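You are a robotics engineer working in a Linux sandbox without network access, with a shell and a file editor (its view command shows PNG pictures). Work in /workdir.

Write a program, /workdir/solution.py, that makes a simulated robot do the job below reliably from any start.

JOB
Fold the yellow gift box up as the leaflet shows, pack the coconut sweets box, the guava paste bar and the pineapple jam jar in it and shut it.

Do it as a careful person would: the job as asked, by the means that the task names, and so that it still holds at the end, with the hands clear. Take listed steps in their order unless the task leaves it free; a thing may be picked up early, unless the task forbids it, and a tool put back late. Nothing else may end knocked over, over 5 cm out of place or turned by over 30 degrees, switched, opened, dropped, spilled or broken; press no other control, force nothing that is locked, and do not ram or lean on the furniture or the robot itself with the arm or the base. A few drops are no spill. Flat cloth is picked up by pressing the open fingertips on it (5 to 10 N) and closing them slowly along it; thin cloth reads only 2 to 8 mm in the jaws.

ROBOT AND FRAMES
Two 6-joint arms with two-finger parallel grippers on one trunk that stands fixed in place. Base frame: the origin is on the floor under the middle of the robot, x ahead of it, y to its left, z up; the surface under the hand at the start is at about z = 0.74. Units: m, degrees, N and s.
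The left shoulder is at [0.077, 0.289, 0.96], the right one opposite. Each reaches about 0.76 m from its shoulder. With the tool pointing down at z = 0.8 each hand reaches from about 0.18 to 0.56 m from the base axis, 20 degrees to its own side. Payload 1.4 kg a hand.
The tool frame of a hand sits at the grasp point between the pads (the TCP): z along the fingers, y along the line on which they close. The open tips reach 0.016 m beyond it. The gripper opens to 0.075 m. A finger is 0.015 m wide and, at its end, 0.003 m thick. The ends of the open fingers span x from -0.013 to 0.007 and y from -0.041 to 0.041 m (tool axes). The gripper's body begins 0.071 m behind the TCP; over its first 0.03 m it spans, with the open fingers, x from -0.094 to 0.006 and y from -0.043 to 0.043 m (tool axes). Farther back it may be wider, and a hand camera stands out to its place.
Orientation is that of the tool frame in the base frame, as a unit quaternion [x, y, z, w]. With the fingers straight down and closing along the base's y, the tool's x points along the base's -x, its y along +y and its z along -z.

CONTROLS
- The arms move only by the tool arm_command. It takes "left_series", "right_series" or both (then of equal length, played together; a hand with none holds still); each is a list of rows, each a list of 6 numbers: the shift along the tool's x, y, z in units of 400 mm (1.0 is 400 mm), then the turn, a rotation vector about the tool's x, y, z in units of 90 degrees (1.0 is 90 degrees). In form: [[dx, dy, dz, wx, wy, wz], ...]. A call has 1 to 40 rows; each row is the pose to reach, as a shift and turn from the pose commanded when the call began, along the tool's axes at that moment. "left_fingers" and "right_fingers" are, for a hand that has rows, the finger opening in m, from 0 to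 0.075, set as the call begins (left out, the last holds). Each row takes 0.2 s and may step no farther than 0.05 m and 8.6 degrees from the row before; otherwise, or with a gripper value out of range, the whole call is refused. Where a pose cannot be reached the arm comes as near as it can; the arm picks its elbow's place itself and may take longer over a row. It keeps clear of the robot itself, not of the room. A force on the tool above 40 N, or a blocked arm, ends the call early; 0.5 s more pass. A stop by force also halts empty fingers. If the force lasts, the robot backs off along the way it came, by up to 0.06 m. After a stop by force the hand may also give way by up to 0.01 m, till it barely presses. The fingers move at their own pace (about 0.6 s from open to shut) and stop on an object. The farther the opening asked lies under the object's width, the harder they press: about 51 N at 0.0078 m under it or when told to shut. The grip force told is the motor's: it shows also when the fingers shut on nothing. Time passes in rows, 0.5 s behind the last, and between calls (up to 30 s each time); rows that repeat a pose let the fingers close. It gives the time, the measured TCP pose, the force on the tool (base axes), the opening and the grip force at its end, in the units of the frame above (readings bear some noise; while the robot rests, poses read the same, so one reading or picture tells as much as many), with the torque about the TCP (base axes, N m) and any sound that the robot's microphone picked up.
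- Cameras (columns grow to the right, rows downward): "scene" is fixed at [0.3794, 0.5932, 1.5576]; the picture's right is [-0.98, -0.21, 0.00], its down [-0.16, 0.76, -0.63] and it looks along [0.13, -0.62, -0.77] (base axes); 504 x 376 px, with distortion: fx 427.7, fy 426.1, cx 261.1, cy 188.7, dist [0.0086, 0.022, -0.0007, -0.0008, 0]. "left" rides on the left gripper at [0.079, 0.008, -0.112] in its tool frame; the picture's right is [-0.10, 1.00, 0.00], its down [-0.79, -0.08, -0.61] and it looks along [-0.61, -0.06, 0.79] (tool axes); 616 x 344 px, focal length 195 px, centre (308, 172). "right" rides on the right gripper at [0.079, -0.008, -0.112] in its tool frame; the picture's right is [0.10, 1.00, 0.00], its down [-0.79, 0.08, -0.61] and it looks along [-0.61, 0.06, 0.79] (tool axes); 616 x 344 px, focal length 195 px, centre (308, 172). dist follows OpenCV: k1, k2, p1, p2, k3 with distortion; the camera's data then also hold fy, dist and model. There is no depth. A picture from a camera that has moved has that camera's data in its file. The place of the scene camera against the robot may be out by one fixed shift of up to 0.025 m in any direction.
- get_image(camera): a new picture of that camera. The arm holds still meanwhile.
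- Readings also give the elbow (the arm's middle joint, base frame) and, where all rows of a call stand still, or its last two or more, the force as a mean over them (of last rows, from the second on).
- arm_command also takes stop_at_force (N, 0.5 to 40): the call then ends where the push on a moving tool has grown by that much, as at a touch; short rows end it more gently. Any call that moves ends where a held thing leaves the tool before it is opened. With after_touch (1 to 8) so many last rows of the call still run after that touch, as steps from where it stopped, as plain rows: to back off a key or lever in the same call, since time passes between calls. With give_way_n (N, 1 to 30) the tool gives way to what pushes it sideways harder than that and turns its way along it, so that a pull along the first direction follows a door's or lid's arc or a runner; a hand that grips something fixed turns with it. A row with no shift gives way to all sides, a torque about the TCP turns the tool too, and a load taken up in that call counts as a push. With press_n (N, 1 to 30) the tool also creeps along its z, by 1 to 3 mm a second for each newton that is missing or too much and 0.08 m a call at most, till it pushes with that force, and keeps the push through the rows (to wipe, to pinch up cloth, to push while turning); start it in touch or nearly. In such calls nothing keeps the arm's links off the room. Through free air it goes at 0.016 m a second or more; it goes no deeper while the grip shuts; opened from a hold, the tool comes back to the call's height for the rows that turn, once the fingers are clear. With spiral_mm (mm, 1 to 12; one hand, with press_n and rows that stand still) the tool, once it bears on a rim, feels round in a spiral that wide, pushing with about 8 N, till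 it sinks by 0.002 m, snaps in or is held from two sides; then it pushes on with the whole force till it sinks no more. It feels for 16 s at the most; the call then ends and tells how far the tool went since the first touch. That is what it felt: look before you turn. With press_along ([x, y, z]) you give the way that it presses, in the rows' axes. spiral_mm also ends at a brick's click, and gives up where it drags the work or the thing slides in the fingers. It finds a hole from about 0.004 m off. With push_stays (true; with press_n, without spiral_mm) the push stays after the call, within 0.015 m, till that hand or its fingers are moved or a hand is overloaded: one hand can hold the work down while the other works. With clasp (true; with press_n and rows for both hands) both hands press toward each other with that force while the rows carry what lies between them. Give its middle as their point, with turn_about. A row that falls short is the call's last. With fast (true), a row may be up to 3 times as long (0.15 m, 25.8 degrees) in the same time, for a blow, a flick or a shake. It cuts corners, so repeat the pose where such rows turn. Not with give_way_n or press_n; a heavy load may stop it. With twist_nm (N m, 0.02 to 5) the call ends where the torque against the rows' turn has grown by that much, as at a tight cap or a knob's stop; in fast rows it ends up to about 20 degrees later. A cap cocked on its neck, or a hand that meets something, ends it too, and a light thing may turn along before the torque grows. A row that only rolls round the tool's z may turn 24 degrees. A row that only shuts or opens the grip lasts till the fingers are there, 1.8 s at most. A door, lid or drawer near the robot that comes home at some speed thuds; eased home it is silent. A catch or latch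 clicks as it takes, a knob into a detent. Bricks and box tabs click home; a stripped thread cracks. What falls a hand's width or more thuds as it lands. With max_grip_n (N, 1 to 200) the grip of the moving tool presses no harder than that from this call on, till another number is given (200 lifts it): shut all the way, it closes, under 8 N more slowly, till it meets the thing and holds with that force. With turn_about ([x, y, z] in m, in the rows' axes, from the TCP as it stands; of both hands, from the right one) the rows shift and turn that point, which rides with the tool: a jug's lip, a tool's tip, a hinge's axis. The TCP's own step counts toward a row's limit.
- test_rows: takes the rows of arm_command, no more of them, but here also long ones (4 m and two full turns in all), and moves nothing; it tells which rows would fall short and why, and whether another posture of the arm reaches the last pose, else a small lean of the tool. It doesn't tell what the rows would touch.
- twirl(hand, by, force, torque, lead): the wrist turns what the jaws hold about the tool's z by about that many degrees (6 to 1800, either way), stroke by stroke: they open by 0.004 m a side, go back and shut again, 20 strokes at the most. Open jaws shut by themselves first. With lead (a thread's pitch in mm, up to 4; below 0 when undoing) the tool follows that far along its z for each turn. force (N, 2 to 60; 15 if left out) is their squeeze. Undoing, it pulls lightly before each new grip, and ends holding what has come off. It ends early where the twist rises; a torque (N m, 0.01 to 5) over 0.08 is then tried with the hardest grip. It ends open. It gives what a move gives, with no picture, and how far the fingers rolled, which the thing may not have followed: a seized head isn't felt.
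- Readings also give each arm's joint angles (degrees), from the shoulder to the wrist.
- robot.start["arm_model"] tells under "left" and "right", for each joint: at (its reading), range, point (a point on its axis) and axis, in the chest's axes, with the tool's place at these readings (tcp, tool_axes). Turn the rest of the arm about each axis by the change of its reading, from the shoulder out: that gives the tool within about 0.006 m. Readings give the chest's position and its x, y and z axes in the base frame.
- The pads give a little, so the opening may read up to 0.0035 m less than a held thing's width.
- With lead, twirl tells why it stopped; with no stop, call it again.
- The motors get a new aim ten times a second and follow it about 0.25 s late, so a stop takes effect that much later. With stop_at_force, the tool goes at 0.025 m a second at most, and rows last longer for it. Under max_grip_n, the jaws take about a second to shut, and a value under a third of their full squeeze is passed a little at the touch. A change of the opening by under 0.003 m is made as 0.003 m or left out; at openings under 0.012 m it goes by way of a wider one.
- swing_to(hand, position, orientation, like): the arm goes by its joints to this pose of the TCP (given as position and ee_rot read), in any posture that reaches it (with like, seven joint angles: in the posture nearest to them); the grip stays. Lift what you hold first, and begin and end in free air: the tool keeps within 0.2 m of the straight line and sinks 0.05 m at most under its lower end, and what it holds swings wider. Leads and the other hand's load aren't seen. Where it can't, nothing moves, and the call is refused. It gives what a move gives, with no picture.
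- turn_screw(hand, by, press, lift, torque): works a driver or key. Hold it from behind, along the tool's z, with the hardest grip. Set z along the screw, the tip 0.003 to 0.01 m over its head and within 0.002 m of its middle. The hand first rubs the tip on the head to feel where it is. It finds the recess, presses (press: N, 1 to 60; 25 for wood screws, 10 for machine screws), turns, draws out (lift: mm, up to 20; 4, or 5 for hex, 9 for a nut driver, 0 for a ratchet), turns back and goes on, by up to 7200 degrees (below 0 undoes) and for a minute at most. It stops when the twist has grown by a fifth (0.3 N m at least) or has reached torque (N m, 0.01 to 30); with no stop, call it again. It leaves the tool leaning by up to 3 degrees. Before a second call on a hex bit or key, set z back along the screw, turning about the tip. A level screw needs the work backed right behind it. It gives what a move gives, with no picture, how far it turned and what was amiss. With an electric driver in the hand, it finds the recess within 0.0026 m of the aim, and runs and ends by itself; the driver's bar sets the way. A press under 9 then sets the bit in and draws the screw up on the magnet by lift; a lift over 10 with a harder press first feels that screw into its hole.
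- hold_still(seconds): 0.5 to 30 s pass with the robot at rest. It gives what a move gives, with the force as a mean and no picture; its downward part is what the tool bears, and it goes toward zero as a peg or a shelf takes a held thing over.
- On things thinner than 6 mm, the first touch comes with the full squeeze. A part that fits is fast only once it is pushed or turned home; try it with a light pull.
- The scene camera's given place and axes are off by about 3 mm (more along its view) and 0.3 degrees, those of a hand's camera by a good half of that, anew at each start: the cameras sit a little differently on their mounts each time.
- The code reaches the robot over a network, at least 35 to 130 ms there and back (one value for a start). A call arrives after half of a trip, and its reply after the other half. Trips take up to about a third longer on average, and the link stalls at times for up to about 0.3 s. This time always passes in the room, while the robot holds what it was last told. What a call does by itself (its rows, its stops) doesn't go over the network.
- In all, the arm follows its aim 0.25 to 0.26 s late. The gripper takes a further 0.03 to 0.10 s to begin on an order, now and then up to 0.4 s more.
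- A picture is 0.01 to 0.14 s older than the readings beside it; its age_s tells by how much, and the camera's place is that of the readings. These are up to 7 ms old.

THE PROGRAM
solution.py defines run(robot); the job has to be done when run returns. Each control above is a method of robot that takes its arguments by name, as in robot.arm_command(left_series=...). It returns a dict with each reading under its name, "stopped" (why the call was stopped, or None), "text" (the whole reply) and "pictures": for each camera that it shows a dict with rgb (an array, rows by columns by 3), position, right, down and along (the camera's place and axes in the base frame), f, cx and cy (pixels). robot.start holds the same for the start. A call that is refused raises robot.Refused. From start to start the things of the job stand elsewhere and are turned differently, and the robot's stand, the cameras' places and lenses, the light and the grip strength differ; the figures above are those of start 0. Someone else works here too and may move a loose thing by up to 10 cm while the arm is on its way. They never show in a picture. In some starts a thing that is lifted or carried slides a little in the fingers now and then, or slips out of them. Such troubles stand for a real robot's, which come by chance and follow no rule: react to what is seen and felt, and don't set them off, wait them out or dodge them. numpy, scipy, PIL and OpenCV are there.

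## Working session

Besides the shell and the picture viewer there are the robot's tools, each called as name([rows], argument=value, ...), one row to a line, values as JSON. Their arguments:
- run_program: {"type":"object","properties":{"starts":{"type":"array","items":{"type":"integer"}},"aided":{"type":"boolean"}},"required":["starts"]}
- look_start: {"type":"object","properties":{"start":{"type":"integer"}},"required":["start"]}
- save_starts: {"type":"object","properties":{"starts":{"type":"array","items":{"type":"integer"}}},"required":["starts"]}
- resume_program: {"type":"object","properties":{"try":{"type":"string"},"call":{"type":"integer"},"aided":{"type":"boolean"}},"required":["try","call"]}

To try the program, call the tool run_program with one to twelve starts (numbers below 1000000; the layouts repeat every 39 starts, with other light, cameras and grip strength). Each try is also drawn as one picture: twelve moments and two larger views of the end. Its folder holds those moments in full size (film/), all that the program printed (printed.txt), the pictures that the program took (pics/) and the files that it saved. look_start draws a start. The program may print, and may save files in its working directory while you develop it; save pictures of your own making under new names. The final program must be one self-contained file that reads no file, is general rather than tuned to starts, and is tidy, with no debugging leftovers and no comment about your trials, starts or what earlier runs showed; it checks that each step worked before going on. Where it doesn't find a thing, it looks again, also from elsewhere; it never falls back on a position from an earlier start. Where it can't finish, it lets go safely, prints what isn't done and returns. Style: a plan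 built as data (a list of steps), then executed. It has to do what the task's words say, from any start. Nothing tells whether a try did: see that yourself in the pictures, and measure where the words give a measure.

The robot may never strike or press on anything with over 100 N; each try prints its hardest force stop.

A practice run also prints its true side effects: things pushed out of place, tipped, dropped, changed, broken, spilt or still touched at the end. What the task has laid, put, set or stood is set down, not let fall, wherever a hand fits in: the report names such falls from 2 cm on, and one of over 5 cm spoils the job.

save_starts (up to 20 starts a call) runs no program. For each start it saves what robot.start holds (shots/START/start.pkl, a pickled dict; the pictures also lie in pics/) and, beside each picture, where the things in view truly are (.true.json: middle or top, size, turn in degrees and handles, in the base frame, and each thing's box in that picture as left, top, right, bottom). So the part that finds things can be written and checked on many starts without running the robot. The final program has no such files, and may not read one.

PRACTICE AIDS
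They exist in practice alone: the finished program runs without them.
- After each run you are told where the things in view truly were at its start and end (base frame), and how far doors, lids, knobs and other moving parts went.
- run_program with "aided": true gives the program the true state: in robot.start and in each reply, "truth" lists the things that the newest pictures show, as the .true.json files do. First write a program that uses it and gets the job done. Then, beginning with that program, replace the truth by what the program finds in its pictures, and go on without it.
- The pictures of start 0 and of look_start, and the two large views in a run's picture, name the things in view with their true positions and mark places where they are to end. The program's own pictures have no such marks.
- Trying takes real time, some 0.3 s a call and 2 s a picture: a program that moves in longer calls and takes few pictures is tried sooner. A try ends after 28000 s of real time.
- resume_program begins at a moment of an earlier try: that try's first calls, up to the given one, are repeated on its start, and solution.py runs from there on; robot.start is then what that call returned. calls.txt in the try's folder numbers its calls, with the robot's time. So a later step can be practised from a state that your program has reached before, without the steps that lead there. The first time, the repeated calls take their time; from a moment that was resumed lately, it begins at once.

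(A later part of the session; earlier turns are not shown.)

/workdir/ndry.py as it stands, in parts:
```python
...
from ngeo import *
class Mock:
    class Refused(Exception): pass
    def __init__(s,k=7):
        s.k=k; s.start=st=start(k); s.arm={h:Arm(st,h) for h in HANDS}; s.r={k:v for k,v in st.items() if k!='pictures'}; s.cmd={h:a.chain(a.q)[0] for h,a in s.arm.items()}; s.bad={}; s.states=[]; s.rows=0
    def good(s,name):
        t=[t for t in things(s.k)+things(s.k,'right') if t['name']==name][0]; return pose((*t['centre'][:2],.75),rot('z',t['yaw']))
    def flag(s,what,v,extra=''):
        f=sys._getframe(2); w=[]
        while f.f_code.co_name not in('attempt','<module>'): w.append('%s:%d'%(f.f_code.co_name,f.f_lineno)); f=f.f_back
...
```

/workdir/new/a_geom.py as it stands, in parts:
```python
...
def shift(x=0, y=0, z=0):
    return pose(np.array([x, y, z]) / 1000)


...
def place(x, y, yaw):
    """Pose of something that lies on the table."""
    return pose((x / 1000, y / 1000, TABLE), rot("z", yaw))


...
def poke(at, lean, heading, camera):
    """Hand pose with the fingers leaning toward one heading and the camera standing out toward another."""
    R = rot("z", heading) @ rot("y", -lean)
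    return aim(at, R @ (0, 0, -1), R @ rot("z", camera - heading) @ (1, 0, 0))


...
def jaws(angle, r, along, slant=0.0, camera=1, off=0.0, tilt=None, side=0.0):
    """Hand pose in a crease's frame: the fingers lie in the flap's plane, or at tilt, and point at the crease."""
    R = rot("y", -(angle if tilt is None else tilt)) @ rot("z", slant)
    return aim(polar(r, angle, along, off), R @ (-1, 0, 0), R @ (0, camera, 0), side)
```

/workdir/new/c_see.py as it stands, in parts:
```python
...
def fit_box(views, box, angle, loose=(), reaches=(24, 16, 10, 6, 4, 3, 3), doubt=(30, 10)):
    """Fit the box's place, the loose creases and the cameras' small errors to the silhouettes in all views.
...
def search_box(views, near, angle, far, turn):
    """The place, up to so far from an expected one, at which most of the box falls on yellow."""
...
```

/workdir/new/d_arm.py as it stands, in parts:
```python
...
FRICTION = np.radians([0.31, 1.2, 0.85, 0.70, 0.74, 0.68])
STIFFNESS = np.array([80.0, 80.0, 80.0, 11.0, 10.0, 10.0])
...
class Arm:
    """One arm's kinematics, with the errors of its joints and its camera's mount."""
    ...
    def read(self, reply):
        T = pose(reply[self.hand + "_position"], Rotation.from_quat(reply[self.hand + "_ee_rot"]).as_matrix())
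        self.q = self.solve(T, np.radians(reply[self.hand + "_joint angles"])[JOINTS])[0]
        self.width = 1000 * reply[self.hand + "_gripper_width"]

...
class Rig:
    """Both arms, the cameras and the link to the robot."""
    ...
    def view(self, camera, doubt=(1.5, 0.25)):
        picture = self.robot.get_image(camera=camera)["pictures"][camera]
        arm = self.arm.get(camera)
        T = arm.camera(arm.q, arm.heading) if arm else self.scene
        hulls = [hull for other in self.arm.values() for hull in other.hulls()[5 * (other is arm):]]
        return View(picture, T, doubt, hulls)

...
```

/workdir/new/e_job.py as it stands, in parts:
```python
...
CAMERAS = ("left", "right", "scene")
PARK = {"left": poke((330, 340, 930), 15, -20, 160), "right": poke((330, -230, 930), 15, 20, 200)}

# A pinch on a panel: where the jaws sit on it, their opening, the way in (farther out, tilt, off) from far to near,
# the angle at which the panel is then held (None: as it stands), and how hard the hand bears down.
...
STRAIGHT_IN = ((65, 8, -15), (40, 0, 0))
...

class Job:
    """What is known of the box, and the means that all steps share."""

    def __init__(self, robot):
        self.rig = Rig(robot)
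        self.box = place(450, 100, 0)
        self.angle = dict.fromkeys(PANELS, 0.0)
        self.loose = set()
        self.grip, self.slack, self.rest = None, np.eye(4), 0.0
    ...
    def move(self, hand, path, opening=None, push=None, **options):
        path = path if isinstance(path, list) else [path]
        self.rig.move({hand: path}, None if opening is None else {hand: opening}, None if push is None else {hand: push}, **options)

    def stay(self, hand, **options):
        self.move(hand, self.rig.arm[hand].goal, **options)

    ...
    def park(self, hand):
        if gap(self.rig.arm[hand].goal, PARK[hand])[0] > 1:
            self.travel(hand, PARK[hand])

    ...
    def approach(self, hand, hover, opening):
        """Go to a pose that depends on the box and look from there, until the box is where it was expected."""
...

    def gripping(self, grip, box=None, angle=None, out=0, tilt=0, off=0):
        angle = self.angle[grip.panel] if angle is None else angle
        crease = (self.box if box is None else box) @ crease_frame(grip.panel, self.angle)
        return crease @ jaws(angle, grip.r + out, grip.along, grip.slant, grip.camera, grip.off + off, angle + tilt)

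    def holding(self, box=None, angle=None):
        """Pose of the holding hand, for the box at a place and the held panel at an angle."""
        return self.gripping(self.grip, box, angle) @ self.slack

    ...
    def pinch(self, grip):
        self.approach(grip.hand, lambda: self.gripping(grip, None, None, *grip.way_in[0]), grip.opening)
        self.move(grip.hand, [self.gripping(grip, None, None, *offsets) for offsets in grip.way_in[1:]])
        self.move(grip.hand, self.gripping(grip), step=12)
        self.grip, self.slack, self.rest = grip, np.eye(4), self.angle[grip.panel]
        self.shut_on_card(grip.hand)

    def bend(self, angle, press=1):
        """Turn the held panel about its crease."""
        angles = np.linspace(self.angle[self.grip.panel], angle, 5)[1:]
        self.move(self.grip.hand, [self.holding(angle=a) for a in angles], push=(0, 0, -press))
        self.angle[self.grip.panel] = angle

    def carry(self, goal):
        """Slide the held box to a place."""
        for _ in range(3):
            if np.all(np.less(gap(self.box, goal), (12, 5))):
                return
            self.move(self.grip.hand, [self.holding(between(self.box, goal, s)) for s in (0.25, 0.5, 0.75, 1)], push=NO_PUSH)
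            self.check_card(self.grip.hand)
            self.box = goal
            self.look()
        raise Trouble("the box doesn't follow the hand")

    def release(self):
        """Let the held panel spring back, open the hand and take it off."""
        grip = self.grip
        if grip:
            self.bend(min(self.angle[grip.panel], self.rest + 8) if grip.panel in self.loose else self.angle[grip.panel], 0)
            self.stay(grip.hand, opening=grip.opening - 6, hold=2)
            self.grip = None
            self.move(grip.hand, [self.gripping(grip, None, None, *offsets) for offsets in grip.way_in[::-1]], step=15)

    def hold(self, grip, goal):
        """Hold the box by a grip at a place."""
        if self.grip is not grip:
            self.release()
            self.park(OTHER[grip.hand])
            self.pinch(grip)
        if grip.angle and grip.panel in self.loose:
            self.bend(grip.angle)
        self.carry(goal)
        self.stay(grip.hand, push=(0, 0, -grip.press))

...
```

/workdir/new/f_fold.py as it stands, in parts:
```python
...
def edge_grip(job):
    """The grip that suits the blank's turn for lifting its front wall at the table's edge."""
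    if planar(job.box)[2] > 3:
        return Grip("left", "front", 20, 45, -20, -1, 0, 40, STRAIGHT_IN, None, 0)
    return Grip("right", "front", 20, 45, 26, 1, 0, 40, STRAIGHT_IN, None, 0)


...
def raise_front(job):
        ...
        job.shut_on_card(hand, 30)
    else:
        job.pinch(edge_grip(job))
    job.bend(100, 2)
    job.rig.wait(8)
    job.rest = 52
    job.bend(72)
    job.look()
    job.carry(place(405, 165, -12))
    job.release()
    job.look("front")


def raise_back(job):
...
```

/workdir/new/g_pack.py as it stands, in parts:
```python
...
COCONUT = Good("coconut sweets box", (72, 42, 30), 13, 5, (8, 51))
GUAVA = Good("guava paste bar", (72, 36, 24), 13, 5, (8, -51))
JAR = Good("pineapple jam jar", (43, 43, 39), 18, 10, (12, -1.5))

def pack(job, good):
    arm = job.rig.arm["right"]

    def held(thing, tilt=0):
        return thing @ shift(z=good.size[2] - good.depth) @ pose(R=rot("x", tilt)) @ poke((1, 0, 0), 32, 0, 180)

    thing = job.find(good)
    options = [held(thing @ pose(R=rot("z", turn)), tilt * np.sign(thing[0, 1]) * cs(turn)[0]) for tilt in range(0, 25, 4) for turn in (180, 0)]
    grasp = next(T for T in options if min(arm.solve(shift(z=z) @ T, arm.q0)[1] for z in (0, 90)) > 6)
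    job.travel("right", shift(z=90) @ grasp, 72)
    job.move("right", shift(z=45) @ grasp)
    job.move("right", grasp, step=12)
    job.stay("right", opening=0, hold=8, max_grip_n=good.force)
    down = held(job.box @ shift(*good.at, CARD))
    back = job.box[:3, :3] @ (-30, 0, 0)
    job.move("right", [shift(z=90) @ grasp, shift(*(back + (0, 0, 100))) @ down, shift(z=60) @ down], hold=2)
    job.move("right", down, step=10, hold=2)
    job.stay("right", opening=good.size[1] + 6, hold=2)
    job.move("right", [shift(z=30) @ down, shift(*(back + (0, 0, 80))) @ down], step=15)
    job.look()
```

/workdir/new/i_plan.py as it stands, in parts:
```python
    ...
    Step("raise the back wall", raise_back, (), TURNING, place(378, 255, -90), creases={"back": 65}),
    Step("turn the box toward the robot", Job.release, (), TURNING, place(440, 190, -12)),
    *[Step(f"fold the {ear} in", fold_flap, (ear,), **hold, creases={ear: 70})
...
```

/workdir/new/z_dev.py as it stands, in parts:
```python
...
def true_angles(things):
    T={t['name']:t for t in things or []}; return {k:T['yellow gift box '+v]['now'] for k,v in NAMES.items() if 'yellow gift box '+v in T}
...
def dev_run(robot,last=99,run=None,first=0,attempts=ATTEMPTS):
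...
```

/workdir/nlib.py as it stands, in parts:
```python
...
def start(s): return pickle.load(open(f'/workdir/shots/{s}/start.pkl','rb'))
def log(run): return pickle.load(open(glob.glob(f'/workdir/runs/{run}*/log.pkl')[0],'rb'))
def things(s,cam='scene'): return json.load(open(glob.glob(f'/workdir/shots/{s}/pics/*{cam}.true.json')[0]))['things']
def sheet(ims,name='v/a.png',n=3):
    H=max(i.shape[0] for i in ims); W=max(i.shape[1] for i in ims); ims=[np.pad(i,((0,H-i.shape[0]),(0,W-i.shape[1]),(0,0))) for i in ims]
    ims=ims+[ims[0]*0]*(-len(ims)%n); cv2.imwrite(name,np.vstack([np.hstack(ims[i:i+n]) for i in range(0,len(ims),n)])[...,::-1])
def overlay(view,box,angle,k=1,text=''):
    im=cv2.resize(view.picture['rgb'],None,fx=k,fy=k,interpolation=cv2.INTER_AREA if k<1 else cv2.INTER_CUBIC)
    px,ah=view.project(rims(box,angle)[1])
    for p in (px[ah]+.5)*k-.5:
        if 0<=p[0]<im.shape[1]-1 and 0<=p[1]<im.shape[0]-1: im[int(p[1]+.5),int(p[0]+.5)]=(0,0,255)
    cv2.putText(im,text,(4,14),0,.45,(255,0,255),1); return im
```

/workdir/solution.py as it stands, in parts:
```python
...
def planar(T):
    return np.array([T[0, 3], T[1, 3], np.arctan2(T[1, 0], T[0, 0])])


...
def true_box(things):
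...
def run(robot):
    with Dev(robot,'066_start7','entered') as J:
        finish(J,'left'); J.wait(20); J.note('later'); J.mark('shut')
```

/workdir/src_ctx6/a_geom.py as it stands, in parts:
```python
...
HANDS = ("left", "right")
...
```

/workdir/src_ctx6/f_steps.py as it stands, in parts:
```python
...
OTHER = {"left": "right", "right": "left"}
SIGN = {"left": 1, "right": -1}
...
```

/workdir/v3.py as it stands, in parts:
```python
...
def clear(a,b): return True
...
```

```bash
                P={h:arm_parts(h,a.q,s.r[h+'_gripper_width']) for h,a in s.arm.items()}; s.states.append((P,J.box,dict(J.angle)))
                d=dist(P['left'],P['right'],far=.02)
                if d[1]: s.flag('arms',d[0]*1000,d[1:])
                for h in hs:
                    V=verts(P[h])
                    if V[:,1].min()<-.46: s.flag('wall',V[:,1].min()*1000)
                    if bodyx(P[h])<.175: s.flag('trunk '+h,bodyx(P[h])*1000)
                    if lowest(P[h])<.755: s.flag('table '+h,lowest(P[h])*1000-740)
                    d=dist(P[h],GOODP,far=.01)
                    if d[1] and s.spy.step<12: s.flag('goods '+h,d[0]*1000,d[1:])
                    names=[f.f_code.co_name for f,_ in __import__('traceback').walk_stack(None)]
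                    d=dist([p for p in P[h] if 'travel' in names or p[0].name!='finger'],box_parts(J.box,J.angle),far=.012)
                    if d[1] and 'carry' not in names: s.flag(('travel ' if 'travel' in names else 'box ')+h,d[0]*1000,d[1:])
        for h in hs:
            a=s.arm[h]; s.cmd[h]=T=a.chain(a.q)[0]
            s.r[h+'_position']=T[:3,3].tolist(); s.r[h+'_ee_rot']=Rotation.from_matrix(T[:3,:3]).as_quat().tolist(); s.r[h+'_joint angles']=np.degrees(np.insert(a.q,2,0)).tolist()
        return dict(s.r,stopped=None,text='click' if kw.get('max_grip_n')==40 else '')
    def hold_still(s,seconds): return dict(s.r,stopped=None,text='')
def dry(first=1,last=99,box=(450,105,15),k=7,quiet=False):
    M=Mock(k); spy=M.spy=Spy(M); J=M.job=Dev(spy); J.box=place(*box)
    J.rig.move({h:J.rig.arm[h].route(PARK[h]) for h in HANDS})
    for i,step in list(enumerate(PLAN))[1:last+1]:
        spy.step=i; M.bad={}; M.rows=0; n=len(M.states); ok=attempt(J,step)
        if i==1: J.angle['front']=52
        if i==2: J.angle['lid']=6
        if i>=first:
            print(i,step.text,'' if ok else 'FAIL','rows',M.rows,'states',n)
            for w,v in M.bad.items(): print('     ',w,*v)
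        if not ok: break
    return M
if __name__=='__main__':
    M=dry(*eval(sys.argv[1]) if len(sys.argv)>1 else ())
    if len(sys.argv)>2: sheet([draw(*M.states[i],eye=eval(sys.argv[3]) if len(sys.argv)>3 else (-.1,-.5,.45),f=700,size=(420,320)) for i in eval(sys.argv[2])])
E
sed -i "s#^exec(''.join(open(f).read() for f in sorted(glob.glob('/workdir/new/\*.py'))))#for _f in sorted(glob.glob('/workdir/new/*.py')): exec(compile(open(_f).read(),_f,'exec'))#" nlib.py; time python3 ndry.py
```

```text
1 raise the front wall  rows 192 states 5
      table left 4  raise_front:60 54
      box left 1 ('body', 'base') raise_front:60 54
2 raise the back wall  rows 215 states 78
      trunk left 122  approach:67<pinch:91<hold:128 83
      reach left 4 [ 27.   0. 171. -28. 100. 101.] pinch:92<hold:128 88
      goods right 7 ('body', 'board') raise_back:92 109
      table right 7  raise_back:93 110
      box left -10 ('body', 'front') raise_back:100 126
      table left 12  raise_back:100 126
      box right 8 ('body', 'left wing') raise_back:105 141
3 turn the box toward the robot  rows 71 states 157
      reach left 4 [ 16.   7. 171. -40.  93.  93.] release:121 180
4 fold the right back ear in  rows 117 states 183
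      trunk left 141  approach:67<pinch:91<hold:128 186
      reach left 1 [ -12.   -1.  152.   10.   48. -117.] approach:67<pinch:91<hold:128 191
      box right 2 ('body', 'right wing') fold_flap:139 222
5 fold the right front ear in  rows 50 states 225
      box right 4 ('j5', 'tuck') fold_flap:137 240
6 fold the left back ear in  rows 133 states 245
      box left 4 ('body', 'left wing') fold_flap:139 291
7 fold the left front ear in  rows 50 states 294
      box left 11 ('j5', 'left wing') fold_flap:137 310
8 raise the left wall  rows 71 states 314
9 lock the left wall  rows 110 states 342
      box left -15 ('body', 'left inner') roll_side:203 370
10 raise the right wall  rows 115 states 383
      travel left -5 ('body', 'tuck') approach:67<pinch:91<hold:128 396
      box left 5 ('j5', 'tuck') hold:132 408
11 lock the right wall  rows 60 states 427
      box left 6 ('j5', 'tuck') hold:132 428
      box right -15 ('body', 'right inner') roll_side:203 438Traceback (most recent call last):
  File "/workdir/ndry.py", line 54, in <module>
    M=dry(*eval(sys.argv[1]) if len(sys.argv)>1 else ())
  File "/workdir/ndry.py", line 45, in dry
    spy.step=i; M.bad={}; M.rows=0; n=len(M.states); ok=attempt(J,step)
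                                                        ~~~~~~~^^^^^^^^
  File "/workdir/new/i_plan.py", line 46, in attempt
    step.action(job, *step.arguments)
    ~~~~~~~~~~~^^^^^^^^^^^^^^^^^^^^^^
  File "/workdir/new/g_pack.py", line 15, in pack
    thing = job.find(good)
  File "/workdir/new/z_dev.py", line 48, in find
    if type(spy.robot).__name__=='Mock': return spy.good(good.name)
                                                ~~~~~~~~^^^^^^^^^^^
TypeError: Spy.__getattr__.<locals>.call() takes 0 positional arguments but 1 was given

real	0m7.673s
user	0m6.659s
sys	0m0.327s
```

```bash
cd /workdir && sed -i 's/return spy.good(good.name)/return spy.robot.good(good.name)/' new/z_dev.py && sed -n '60p;92,93p;100p;105p' new/f_fold.py && python3 ndry.py "(12,)" "(54,110,126,141,396,408)" "(.45,.35,.3)"
```

```text
            job.move(hand, at(-4, 2, lean, job.rig.arm[hand].width), turn=3, hold=0)
        job.move("right", finger((220, 0, 14)), hold=2)
        job.move("right", finger((190, 0, 6)), step=12)
    job.stay("left", push=(0, 0, -12))
    job.move("right", [finger(polar(170, 22), 72), finger(polar(68, 38, 0, 10), 70)], step=20)
12 pack the coconut sweets box  rows 131 states 451
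      arms -29 ('j45', 'j45') release:121 460
      travel right -1 ('finger', 'tuck') travel:37<park:41 467
      box right -12 ('body', 'tuck') pack:24 490
13 pack the guava paste bar  rows 90 states 497
      box right -11 ('body', 'tuck') pack:24 521
14 pack the pineapple jam jar  rows 89 states 528
      box right -15 ('body', 'tuck') pack:24 551
15 fold the right wing in  rows 113 states 559
      box left -1 ('body', 'tuck') hold:132 579
16 fold the left wing in  rows 118 states 600
      box left 5 ('body', 'tuck') release:119<hold:126 603
      travel right 11 ('finger', 'right wing') approach:67<pinch:91<hold:128 613
      box right -15 ('body', 'tuck') hold:132 623
17 fold the tuck flap  rows 138 states 645
      box right 3 ('body', 'tuck') release:119<hold:126 648
      box left 11 ('body', 'left wing') pinch:93<hold:128 666
18 shut the lid  rows 159 states 696
      arms -29 ('j5', 'body') bend:100<release:118 704
      box left -10 ('body', 'tuck') shut_lid:62 733
      travel left 1 ('finger', 'tuck') travel:37<park:41 709
```

View /workdir/v/a.png

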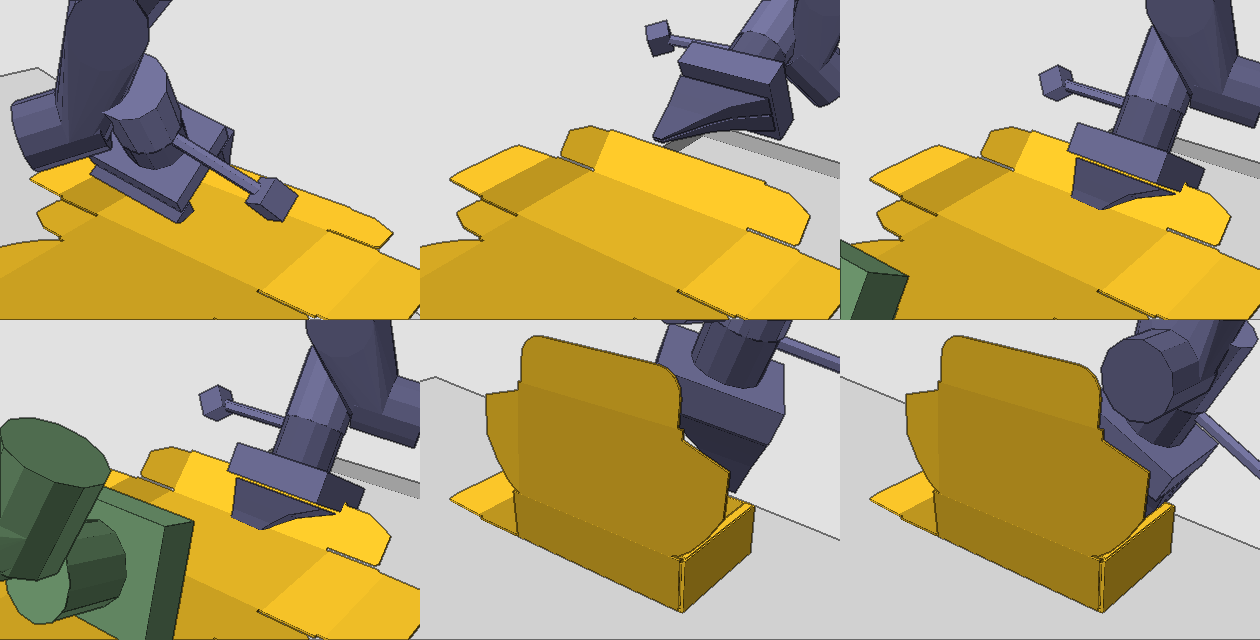

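```bash
cd /workdir && python3 - <<'E'
def sub(f,*pairs):
    p='/workdir/'+f; s=open(p).read()
    for a,b in zip(pairs[::2],pairs[1::2]):
        assert a in s,(f,a); s=s.replace(a,b)
    open(p,'w').write(s)
open('/workdir/ed.py','w').write('''def sub(f,*pairs):
    p='/workdir/'+(f if '.' in f else __import__('glob').glob('/workdir/new/'+f+'_*.py')[0][9:]); s=open(p).read()
    for a,b in zip(pairs[::2],pairs[1::2]):
        assert s.count(a)==1,(f,s.count(a),a); s=s.replace(a,b)
    open(p,'w').write(s)
''')
s=open('new/e_job.py').read(); old=s[s.index('# A pinch on a panel'):s.index('class Job')]
sub('new/e_job.py',old,'''# A pinch on a panel: where the jaws sit on it; their opening; the way in, from far to near, as (farther out, tilt, off, up);
# the least angle at which the panel is taken; the angle at which it is then held; and how hard the hand bears down.
Grip = namedtuple("Grip", "hand panel r along slant camera off opening way_in least angle press", defaults=(0, None, 0))
OVER_WALL = ((38, 0, 0, 28), (36, 0, 3, 0))
OVER_TUCK = ((78, 25, -30, 0), (70, 18, 6, 0), (33, 8, 4, 0))
FRONT = {h: Grip(h, "front", 25, -58 * s, -30 * s, -s, 0, 38, OVER_WALL, 70, 88, 3) for h, s in SIGN.items()}
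TURNING = Grip("left", "front", 24, 25, 0, 1, 0, 38, OVER_WALL, 64)
SIDE = Grip("left", "left outer", 33, 12, 45, 1, -3.5, 30, OVER_WALL, press=7)
LID = {h: Grip(h, "lid", 100, 48 * s, 20 * s, s, 0, 66, OVER_TUCK, press=8) for h, s in SIGN.items()}


''',
'''out=0, tilt=0, off=0):
        angle''','''out=0, tilt=0, off=0, up=0):
        angle''',
'return crease @ jaws(','return shift(z=up) @ crease @ jaws(',
'''        self.approach(grip.hand, lambda: self.gripping(grip, None, None, *grip.way_in[0]), grip.opening)
        self.move(grip.hand, [self.gripping(grip, None, None, *offsets) for offsets in grip.way_in[1:]])
        self.move(grip.hand, self.gripping(grip), step=12)
        self.grip, self.slack, self.rest = grip, np.eye(4), self.angle[grip.panel]
''','''        def taken():
            return self.angle[grip.panel] + np.clip(grip.least - self.angle[grip.panel], 0, 14)

        self.approach(grip.hand, lambda: self.gripping(grip, None, taken(), *grip.way_in[0]), grip.opening)
        self.rest, self.angle[grip.panel] = self.angle[grip.panel], taken()
        self.move(grip.hand, [self.gripping(grip, None, None, *offsets) for offsets in grip.way_in[1:]])
        self.move(grip.hand, self.gripping(grip), step=12)
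        self.grip, self.slack = grip, np.eye(4)
''',
'''                return
            self.move(self.grip.hand, [self.holding(between''','''                return
            self.park(OTHER[self.grip.hand])
            self.move(self.grip.hand, [self.holding(between''',
'''            self.bend(min(self.angle[grip.panel], self.rest + 8) if grip.panel in self.loose else self.angle[grip.panel], 0)
            self.stay(grip.hand, opening=grip.opening - 6, hold=2)
''','''            sprung = grip.panel in self.loose
            self.park(OTHER[grip.hand])
            self.bend(min(self.angle[grip.panel], self.rest + 12 if sprung else 180), 0)
            self.stay(grip.hand, opening=grip.opening, hold=2)
''',
'''grip.way_in[::-1]], step=15)
''','''grip.way_in[::-1]], step=15)
            if sprung:
                self.angle[grip.panel] = self.rest
''')
sub('new/e_job.py','''            self.park(OTHER[grip.hand])
            self.bend(min''','''            self.bend(min''','''        if self.grip is not grip:
            self.release()
''','''        if self.grip is not grip:
            self.clear()
''','''            self.park(OTHER[grip.hand])
            self.pinch(grip)''','''            self.pinch(grip)''','''    def hold(self''','''    def clear(self):
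        """Park both hands, the holding one last."""
        if self.grip:
            self.park(OTHER[self.grip.hand])
            self.release()
        for hand in HANDS:
            self.park(hand)

    def hold(self''')
sub('new/i_plan.py','''        job.release()
        for hand in HANDS:
            job.park(hand)
''','''        job.clear()
''','place(440, 190, -12)','place(445, 195, -5)')
sub('new/f_fold.py','0, 40, STRAIGHT_IN, None, 0)','0, 40, OVER_WALL, 65)','place(405, 165, -12)','place(420, 170, -15)')
sub('new/g_pack.py','(8, 51)','(4, 51)','(8, -51)','(4, -51)','(12, -1.5)','(10, -1.5)','poke((1, 0, 0), 32, 0, 180)','poke((1, 0, 0), 40, 0, 180)',
 'shift(z=60) @ down], hold=2)','shift(*(back / 3 + (0, 0, 60))) @ down], hold=2)','[shift(z=30) @ down, shift','[shift(*(back / 3 + (0, 0, 30))) @ down, shift')
sub('ndry.py',"class Mock:","if not os.environ.get('P'): STIFFNESS*=1e6; FRICTION*=0\nclass Mock:")
E
python3 ndry.py; echo; P=1 python3 ndry.py | grep -E "reach|FAIL|trunk"
```

```text
1 raise the front wall  rows 189 states 5
2 raise the back wall  rows 219 states 77
      table right 13  raise_back:93 112
      box left -3 ('body', 'front') raise_back:99 125
3 turn the box toward the robot  rows 84 states 158
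4 fold the right back ear in  rows 124 states 188
      box right 4 ('body', 'right wing') fold_flap:137 223
5 fold the right front ear in  rows 50 states 232
      box right 1 ('j5', 'tuck') fold_flap:137 247
6 fold the left back ear in  rows 152 states 252
      box left 3 ('body', 'left wing') fold_flap:137 297
7 fold the left front ear in  rows 50 states 306
      box left 7 ('j5', 'left wing') fold_flap:137 322
8 raise the left wall  rows 72 states 326
9 lock the left wall  rows 110 states 353
      box left -7 ('body', 'left inner') roll_side:203 381
10 raise the right wall  rows 123 states 394
      box left 7 ('j5', 'tuck') hold:148 421
11 lock the right wall  rows 60 states 440
      box left 7 ('j5', 'tuck') hold:148 441
      box right -6 ('body', 'right inner') roll_side:203 452
12 pack the coconut sweets box  rows 131 states 464
      travel left 7 ('finger', 'tuck') travel:38<park:42<clear:138 480
13 pack the guava paste bar  rows 90 states 510
      box right 9 ('body', 'right top') pack:25 537
14 pack the pineapple jam jar  rows 89 states 541
      box right 7 ('body', 'lid') pack:26 569
15 fold the right wing in  rows 113 states 572
16 fold the left wing in  rows 137 states 613
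17 fold the tuck flap  rows 147 states 663
18 shut the lid  rows 158 states 716
      box left 10 ('body', 'tuck') shut_lid:62 752
      travel left -2 ('finger', 'tuck') travel:38<park:42<clear:138 735
```

```bash
cd /workdir && sed -i 's/"left": poke((330, 340, 930), 15, -20, 160)/"left": poke((300, 345, 935), 10, -20, 160)/' new/e_job.py && cat > nmk <<'E'
#!/bin/bash
# ./nmk "last=3,run='070_start1',first=2" : dev build;  ./nmk final : tidy build
cd /workdir
if [ "$1" = final ]; then cat new/[a-y]_*.py > solution.py; else (cat new/*.py; echo "def run(robot): dev_run(robot,$1)") > solution.py; fi
python3 -m py_compile solution.py; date
python3 - "$1" <<'P'
import sys,re,pickle
m=re.search(r"run='(\w+)',first=(\d+)",sys.argv[1])
if m: print('resume',m[1],pickle.load(open(f'/workdir/runs/{m[1]}/marks.pkl','rb'))[int(m[2])][0])
P
E
chmod +x nmk; python3 - <<'E'
from nlib import *
print(*['%d:%d,%d,%d'%(s,*planar(true_box(things(s)))) for s in range(39)])
E
for y in -38 -10 2 5 38; do echo $y; P=1 python3 ndry.py "(1,1,(480,90,$y))"; done; python3 ndry.py "(18,)"; ./nmk last=3
```

```text
0:398,77,8 1:450,134,26 2:480,135,39 3:440,101,-6 4:494,110,20 5:481,154,22 6:480,68,-15 7:480,98,5 8:458,46,27 9:482,131,1 10:410,68,4 11:458,94,9 12:461,97,-10 13:427,156,24 14:486,62,28 15:451,163,29 16:446,135,-6 17:415,128,15 18:401,148,3 19:417,146,-11 20:425,130,2 21:421,146,16 22:480,162,29 23:411,146,-17 24:474,81,19 25:464,149,12 26:445,145,23 27:458,102,-5 28:479,56,5 29:421,139,14 30:417,123,-24 31:487,140,9 32:465,115,-37 33:465,152,-1 34:471,139,-37 35:492,59,17 36:432,115,-33 37:433,133,-20 38:497,158,-32
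-38
1 raise the front wall  rows 212 states 5
      trunk right 169  raise_front:55 49
      table right -11  raise_front:60 61
      box right -7 ('body', 'base') raise_front:60 61
-10
1 raise the front wall  rows 208 states 5
      table right -9  raise_front:60 61
      box right -6 ('body', 'base') raise_front:60 61
2
1 raise the front wall  rows 208 states 5
      table right -10  raise_front:60 61
      box right -8 ('body', 'base') raise_front:60 61
5
1 raise the front wall  rows 193 states 5
      table left 2  raise_front:60 55
      box left -1 ('body', 'base') raise_front:60 55
38
1 raise the front wall  rows 198 states 5
      trunk left 173  raise_front:55 44
      table left 7  raise_front:60 55
      box left 5 ('body', 'base') raise_front:60 55
18 shut the lid  rows 159 states 717
      box left 10 ('body', 'tuck') shut_lid:62 753
      travel left 2 ('finger', 'tuck') travel:38<park:42<clear:138 736
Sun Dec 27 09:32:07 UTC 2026
```

run_program(starts=[2,32,10], aided=true)

```text
start 2: the program ran to its end; ended at 217 s after 96 calls; force stops 0; side effects: none; picture: runs/068_start2/film.png
truly, at the start (base frame, m): yellow gift box middle [0.481, 0.136, 0.741], turned -51.0 degrees; coconut sweets box middle [0.559, -0.159, 0.765], turned -63.0 degrees; yellow gift box inside top [0.484, 0.138, 0.743], turned -51.0 degrees; guava paste bar middle [0.481, -0.194, 0.762], turned -63.0 degrees; pineapple jam jar middle [0.407, -0.228, 0.769], turned -66.0 degrees; yellow gift box left front ear middle [0.343, 0.177, 0.741], turned to -0.0 degrees (shut 90.0, open 0.0); sweets board middle [0.481, -0.194, 0.745], turned -66.0 degrees; yellow gift box front wall middle [0.418, 0.084, 0.741], turned to 0.0 degrees (shut 90.0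, open 0.0); yellow gift box left outer wall middle [0.402, 0.232, 0.741], turned to -0.0 degrees (shut 90.0, open 0.0); yellow gift box right front ear middle [0.495, -0.008, 0.741], turned to -0.0 degrees (shut 90.0, open 0.0); yellow gift box left wall top middle [0.384, 0.254, 0.741], turned to 0.0 degrees (shut 90.0, open 0.0); yellow gift box left inner wall middle [0.366, 0.276, 0.741], turned to 0.0 degrees (shut 90.0, open 0.0); yellow gift box left back ear middle [0.467, 0.279, 0.741], turned to 0.0 degrees (shut 90.0, open 0.0); yellow gift box right outer wall middle [0.56, 0.04, 0.741], turned to -0.0 degrees (shut 90.0, open 0.0); yellow gift box right wall top middle [0.578, 0.018, 0.741], turned to 0.0 degrees (shut 90.0, open 0.0); yellow gift box right inner wall middle [0.596, -0.004, 0.741], turned to 0.0 degrees (shut 90.0, open 0.0)
truly, at the end (base frame, m): yellow gift box middle [0.481, 0.136, 0.741], turned -51.0 degrees; coconut sweets box middle [0.559, -0.159, 0.765], turned -63.0 degrees; yellow gift box inside top [0.484, 0.138, 0.743], turned -51.0 degrees; guava paste bar middle [0.481, -0.194, 0.762], turned -63.0 degrees; pineapple jam jar middle [0.407, -0.228, 0.769], turned -66.0 degrees; yellow gift box left inner wall middle [0.366, 0.276, 0.741], turned to 0.0 degrees (shut 90.0, open 0.0); yellow gift box left wall top middle [0.384, 0.254, 0.741], turned to 0.0 degrees (shut 90.0, open 0.0); sweets board middle [0.481, -0.194, 0.745], turned -66.0 degrees; yellow gift box left outer wall middle [0.402, 0.232, 0.741], turned to -0.0 degrees (shut 90.0, open 0.0); yellow gift box left front ear middle [0.343, 0.177, 0.741], turned to -0.0 degrees (shut 90.0, open 0.0); yellow gift box left back ear middle [0.467, 0.279, 0.741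], turned to 0.0 degrees (shut 90.0, open 0.0); yellow gift box left lid wing middle [0.541, 0.321, 0.741], turned to 0.0 degrees (shut 90.0, open 0.0); yellow gift box right front ear middle [0.495, -0.008, 0.741], turned to -0.0 degrees (shut 90.0, open 0.0); yellow gift box front wall middle [0.418, 0.084, 0.741], turned to 0.0 degrees (shut 90.0, open 0.0); yellow gift box back wall middle [0.544, 0.188, 0.741], turned to -0.0 degrees (shut 90.0, open 0.0); yellow gift box lid middle [0.606, 0.239, 0.741], turned to -0.0 degrees (shut 90.0, open 0.0)
truly, parts that move: yellow gift box left front ear turns from 90 (shut) to 0 (open) degrees: -0 at the start, -0 to -0 on the way, -0 at the end; yellow gift box front wall turns from 90 (shut) to 0 (open) degrees: 0 at the start, 0 to 0 on the way, 0 at the end; yellow gift box left outer wall turns from 90 (shut) to 0 (open) degrees: -0 at the start, -0 to -0 on the way, -0 at the end; yellow gift box right front ear turns from 90 (shut) to 0 (open) degrees: -0 at the start, -0 to -0 on the way, -0 at the end; yellow gift box left wall top turns from 90 (shut) to 0 (open) degrees: 0 at the start, 0 to 0 on the way, 0 at the end; yellow gift box left inner wall turns from 90 (shut) to 0 (open) degrees: 0 at the start, 0 to 0 on the way, 0 at the end; yellow gift box left back ear turns from 90 (shut) to 0 (open) degrees: 0 at the start, 0 to 0 on the way, 0 at the end; yellow gift box right outer wall turns from 90 (shut) to 0 (open) degrees: -0 at the start, -0 to -0 on the way, -0 at the end
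measure the arms: the blank was not seen well enough
0 FAIL n32 t73 (481,135,39) 
measure the arms: the blank was not seen well enough
0 FAIL n64 t146 (481,135,39) 
measure the arms: the blank was not seen well enough
0 FAIL n96 t217 (481,135,39)

start 32: the program ran to its end; ended at 154 s after 90 calls; force stops 0; side effects: none; picture: runs/068_start32/film.png
truly, at the start (base frame, m): yellow gift box middle [0.466, 0.116, 0.741], turned -128.0 degrees; coconut sweets box middle [0.595, -0.189, 0.765], turned -68.0 degrees; yellow gift box inside top [0.469, 0.113, 0.743], turned -128.0 degrees; guava paste bar middle [0.515, -0.216, 0.762], turned -68.0 degrees; pineapple jam jar middle [0.437, -0.243, 0.769], turned -71.0 degrees; yellow gift box right front ear middle [0.329, 0.07, 0.741], turned to -0.0 degrees (shut 90.0, open 0.0); yellow gift box front wall middle [0.401, 0.166, 0.741], turned to 0.0 degrees (shut 90.0, open 0.0); yellow gift box right outer wall middle [0.39, 0.017, 0.741], turned to -0.0 degrees (shut 90.0, open 0.0); yellow gift box right wall top middle [0.373, -0.005, 0.741], turned to 0.0 degrees (shut 90.0, open 0.0); yellow gift box right inner wall middle [0.355, -0.028, 0.741], turned to 0.0 degrees (shut 90.0, open 0.0); yellow gift box left front ear middle [0.474, 0.26, 0.741], turned to -0.0 degrees (shut 90.0, open 0.0); yellow gift box right back ear middle [0.457, -0.028, 0.741], turned to 0.0 degrees (shut 90.0, open 0.0); yellow gift box back wall middle [0.531, 0.066, 0.741], turned to -0.0 degrees (shut 90.0, open 0.0); yellow gift box left outer wall middle [0.541, 0.214, 0.741], turned to -0.0 degrees (shut 90.0, open 0.0); sweets board middle [0.515, -0.216, 0.745], turned -71.0 degrees; yellow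 gift box left wall top middle [0.559, 0.237, 0.741], turned to 0.0 degrees (shut 90.0, open 0.0)
truly, at the end (base frame, m): yellow gift box middle [0.432, 0.082, 0.742], turned -125.0 degrees; coconut sweets box middle [0.595, -0.189, 0.765], turned -68.0 degrees; yellow gift box inside top [0.436, 0.08, 0.743], turned -125.0 degrees; guava paste bar middle [0.515, -0.217, 0.762], turned -68.0 degrees; pineapple jam jar middle [0.437, -0.243, 0.769], turned -72.0 degrees; yellow gift box right inner wall middle [0.329, -0.067, 0.742], turned to -0.0 degrees (shut 90.0, open 0.0); sweets board middle [0.515, -0.217, 0.745], turned -72.0 degrees; yellow gift box right wall top middle [0.345, -0.043, 0.742], turned to 0.0 degrees (shut 90.0, open 0.0); yellow gift box left front ear middle [0.434, 0.226, 0.745], turned to -0.0 degrees (shut 90.0, open 0.0); yellow gift box right back ear middle [0.431, -0.062, 0.742], turned to 0.0 degrees (shut 90.0, open 0.0); yellow gift box right outer wall middle [0.362, -0.02, 0.742], turned to 0.0 degrees (shut 90.0, open 0.0); yellow gift box right lid wing middle [0.507, -0.098, 0.742], turned to 0.0 degrees (shut 90.0, open 0.0); yellow gift box front wall middle [0.365, 0.129, 0.745], turned to 9.0 degrees (shut 90.0, open 0.0); yellow gift box right front ear middle [0.298, 0.03, 0.745], turned to 0.0 degrees (shut 90.0, open 0.0); yellow gift box left wall top middle [0.519, 0.208, 0.742], turned to 0.0 degrees (shut 90.0, open 0.0); yellow gift box left outer wall middle [0.503, 0.184, 0.742], turned to 0.1 degrees (shut 90.0, open 0.0)
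truly, parts that move: yellow gift box right front ear turns from 90 (shut) to 0 (open) degrees: -0 at the start, -0 to -0 on the way, 0 at the end; yellow gift box front wall turns from 90 (shut) to 0 (open) degrees: 0 at the start, 0 to 14.2 on the way, 9 at the end; yellow gift box right outer wall turns from 90 (shut) to 0 (open) degrees: -0 at the start, -0 to 0.1 on the way, 0 at the end; yellow gift box right wall top turns from 90 (shut) to 0 (open) degrees: 0 at the start, 0 to 0 on the way, 0 at the end; yellow gift box right inner wall turns from 90 (shut) to 0 (open) degrees: 0 at the start, 0 to 0 on the way, -0 at the end; yellow gift box left front ear turns from 90 (shut) to 0 (open) degrees: -0 at the start, -0 to -0 on the way, -0 at the end; yellow gift box right back ear turns from 90 (shut) to 0 (open) degrees: 0 at the start, 0 to 0 on the way, 0 at the end; yellow gift box back wall turns from 90 (shut) to 0 (open) degrees: -0 at the start, -0.8 to 0.1 on the way, -0 at the end
0 ok n33 t71 (465,115,-37) 
  look 37 [ 3. -6. -1.] 
  look 45 [ 3. -6. -1.] 
  look 49 [ 3. -5. -1.] 
  look 57 [ 3. -6. -1.] 
raise the front wall: the right hand has no card between its fingers
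1 FAIL n74 t127 (432,81,-34) front9
raise the front wall: the box can't be made out
1 FAIL n81 t139 (432,81,-34) front9
  look 85 [-0. -0. -2.] front6
  ! 86 reach [('raise_front', 821)]
raise the front wall: the move was stopped: out of reach
1 FAIL n90 t154 (432,81,-34) front9

start 10: the program ran to its end; ended at 215 s after 96 calls; force stops 0; side effects: none; picture: runs/068_start10/film.png
truly, at the start (base frame, m): yellow gift box middle [0.411, 0.068, 0.741], turned -86.0 degrees; coconut sweets box middle [0.607, -0.214, 0.765], turned -85.0 degrees; yellow gift box inside top [0.415, 0.068, 0.743], turned -86.0 degrees; guava paste bar middle [0.522, -0.217, 0.762], turned -85.0 degrees; pineapple jam jar middle [0.44, -0.219, 0.769], turned -88.0 degrees; yellow gift box front wall middle [0.329, 0.062, 0.741], turned to 0.0 degrees (shut 90.0, open 0.0); yellow gift box left front ear middle [0.322, 0.181, 0.741], turned to -0.0 degrees (shut 90.0, open 0.0); yellow gift box right front ear middle [0.339, -0.057, 0.741], turned to -0.0 degrees (shut 90.0, open 0.0); yellow gift box left outer wall middle [0.402, 0.192, 0.741], turned to -0.0 degrees (shut 90.0, open 0.0); yellow gift box right outer wall middle [0.419, -0.056, 0.741], turned to -0.0 degrees (shut 90.0, open 0.0); yellow gift box left wall top middle [0.4, 0.22, 0.741], turned to 0.0 degrees (shut 90.0, open 0.0); yellow gift box back wall middle [0.493, 0.074, 0.741], turned to -0.0 degrees (shut 90.0, open 0.0); yellow gift box right wall top middle [0.421, -0.085, 0.741], turned to 0.0 degrees (shut 90.0, open 0.0); yellow gift box left inner wall middle [0.398, 0.249, 0.741], turned to 0.0 degrees (shut 90.0, open 0.0); yellow gift box left back ear middle [0.483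, 0.193, 0.741], turned to 0.0 degrees (shut 90.0, open 0.0); yellow gift box right inner wall middle [0.423, -0.113, 0.741], turned to 0.0 degrees (shut 90.0, open 0.0)
truly, at the end (base frame, m): yellow gift box middle [0.411, 0.068, 0.741], turned -86.0 degrees; coconut sweets box middle [0.607, -0.214, 0.765], turned -85.0 degrees; yellow gift box inside top [0.415, 0.068, 0.743], turned -86.0 degrees; guava paste bar middle [0.522, -0.217, 0.762], turned -85.0 degrees; pineapple jam jar middle [0.44, -0.219, 0.769], turned -88.0 degrees; yellow gift box right inner wall middle [0.423, -0.113, 0.741], turned to 0.0 degrees (shut 90.0, open 0.0); yellow gift box left inner wall middle [0.398, 0.249, 0.741], turned to 0.0 degrees (shut 90.0, open 0.0); yellow gift box right front ear middle [0.339, -0.057, 0.741], turned to -0.0 degrees (shut 90.0, open 0.0); yellow gift box right wall top middle [0.421, -0.085, 0.741], turned to 0.0 degrees (shut 90.0, open 0.0); yellow gift box left wall top middle [0.4, 0.22, 0.741], turned to 0.0 degrees (shut 90.0, open 0.0); yellow gift box left front ear middle [0.322, 0.181, 0.741], turned to -0.0 degrees (shut 90.0, open 0.0); sweets board middle [0.522, -0.217, 0.745], turned -88.0 degrees; yellow gift box right outer wall middle [0.419, -0.056, 0.741], turned to -0.0 degrees (shut 90.0, open 0.0); yellow gift box left outer wall middle [0.402, 0.192, 0.741], turned to -0.0 degrees (shut 90.0, open 0.0); yellow gift box left back ear middle [0.483, 0.193, 0.741], turned to 0.0 degrees (shut 90.0, open 0.0); yellow gift box right back ear middle [0.5, -0.046, 0.741], turned to 0.0 degrees (shut 90.0, open 0.0)
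truly, parts that move: yellow gift box front wall turns from 90 (shut) to 0 (open) degrees: 0 at the start, 0 to 0 on the way, 0 at the end; yellow gift box left front ear turns from 90 (shut) to 0 (open) degrees: -0 at the start, -0 to -0 on the way, -0 at the end; yellow gift box right front ear turns from 90 (shut) to 0 (open) degrees: -0 at the start, -0 to -0 on the way, -0 at the end; yellow gift box left outer wall turns from 90 (shut) to 0 (open) degrees: -0 at the start, -0 to -0 on the way, -0 at the end; yellow gift box right outer wall turns from 90 (shut) to 0 (open) degrees: -0 at the start, -0 to -0 on the way, -0 at the end; yellow gift box left wall top turns from 90 (shut) to 0 (open) degrees: 0 at the start, 0 to 0 on the way, 0 at the end; yellow gift box back wall turns from 90 (shut) to 0 (open) degrees: -0 at the start, -0 to -0 on the way, -0 at the end; yellow gift box right wall top turns from 90 (shut) to 0 (open) degrees: 0 at the start, 0 to 0 on the way, 0 at the end
measure the arms: the blank was not seen well enough
0 FAIL n32 t72 (411,68,4) 
measure the arms: the blank was not seen well enough
0 FAIL n64 t144 (411,68,4) 
measure the arms: the blank was not seen well enough
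0 FAIL n96 t215 (411,68,4)
```

```bash
cd /workdir && cat >> nlib.py <<'E'
_S7=start(7)
def rig_of(e):
    rig=Rig.__new__(Rig); rig.arm={h:Arm(_S7,h) for h in HANDS}; rig.scene=e['scene']
    for h,d in e['arm'].items(): rig.arm[h].__dict__.update(d)
    return rig
def view_of(e,*a):
    rig=rig_of(e); c=e['kw']['camera']; P={k:dict(p,rgb=cv2.imdecode(p['rgb'],1)) for k,p in e['r']['pictures'].items()}
    rig.robot=type('R',(),{'get_image':staticmethod(lambda camera:{'pictures':P})}); return rig.view(c,*a)
def truth_of(e): return true_box(e['r']['truth']),true_angles(e['r']['truth'])
E
cat > v6.py <<'E'
from nlib import *
ims=[]
for run in ('068_start2','068_start10','068_start32'):
    L=[e for e in log(run) if e['name']=='get_image' and e['n']<33]
    print(run,planar(L[3]['box']),planar(truth_of(L[2])[0]))
    for e in L[3:15]:
        v=view_of(e,(20,4)); B=e['box']; g=search_box([v],B,{},80,15); v.given=B@inv(g)@v.given; r=fit_box([v],B,{},doubt=(.01,.01))
        print('  ',(planar(g)-planar(B)).round(),r[2:],end='')
        if run=='068_start2': ims.append(overlay(v,B,{},.7,str(r[2:])))
    print()
sheet(ims)
E
python3 v6.py
```

```text
068_start2 [482. 220. -64.] [481.03 135.99  39.25]
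   [28. 48. 11.] (31, 151)   [ 30.  24. -15.] (83, 261)   [ 12.  22. -19.] (43, 185)   [10. -6. -5.] (40, 188)   [28. 20. -2.] (28, 127)   [ 24.  10. -15.] (63, 274)   [  0.  36. -12.] (70, 211)   [ -2.  20. -15.] (27, 111)   [30. 14.  5.] (47, 173)   [ 72.  26. -19.] (107, 213)   [60. 20. -5.] (119, 229)   [56. 24.  5.] (60, 173)
068_start10 [394.  54.  10.] [411.    68.     4.09]
   [-8. 74.  5.] (65, 177)   [30. 12. -7.] (215, 214)   [-14.   8. -12.] (143, 148)   [-46. -14. -10.] (51, 134)   [-22.  20.   2.] (109, 167)   [16. 12. -8.] (284, 284)   [-64. -78.  19.] (64, 112)   [-92.  34. -15.] (32, 142)   [ 34. -28.   5.] (168, 175)   [-10. -16.  -5.] (82, 141)   [ 66. -58.  15.] (108, 169)   [36.  4. -2.] (219, 216)
068_start32 [470. 130. -37.] [465.73 115.93 -37.33]
   [  0.  -2. -12.] (215, 217)   [-30. -46.   0.] (213, 215)   [-22. -50.   2.] (149, 149)   [-30. -60.   0.] (134, 141)   [20. 14.  8.] (27, 186)   [ 10. -16.   0.] (276, 276)   [-26.  -2.   5.] (205, 213)   [-46.  -6.  -5.] (227, 226)   [-10. -20.   5.] (190, 191)   [10.  0.  0.] (181, 187)   [ 0. 18.  2.] (214, 218)   [10.  0.  0.] (153, 152)
```

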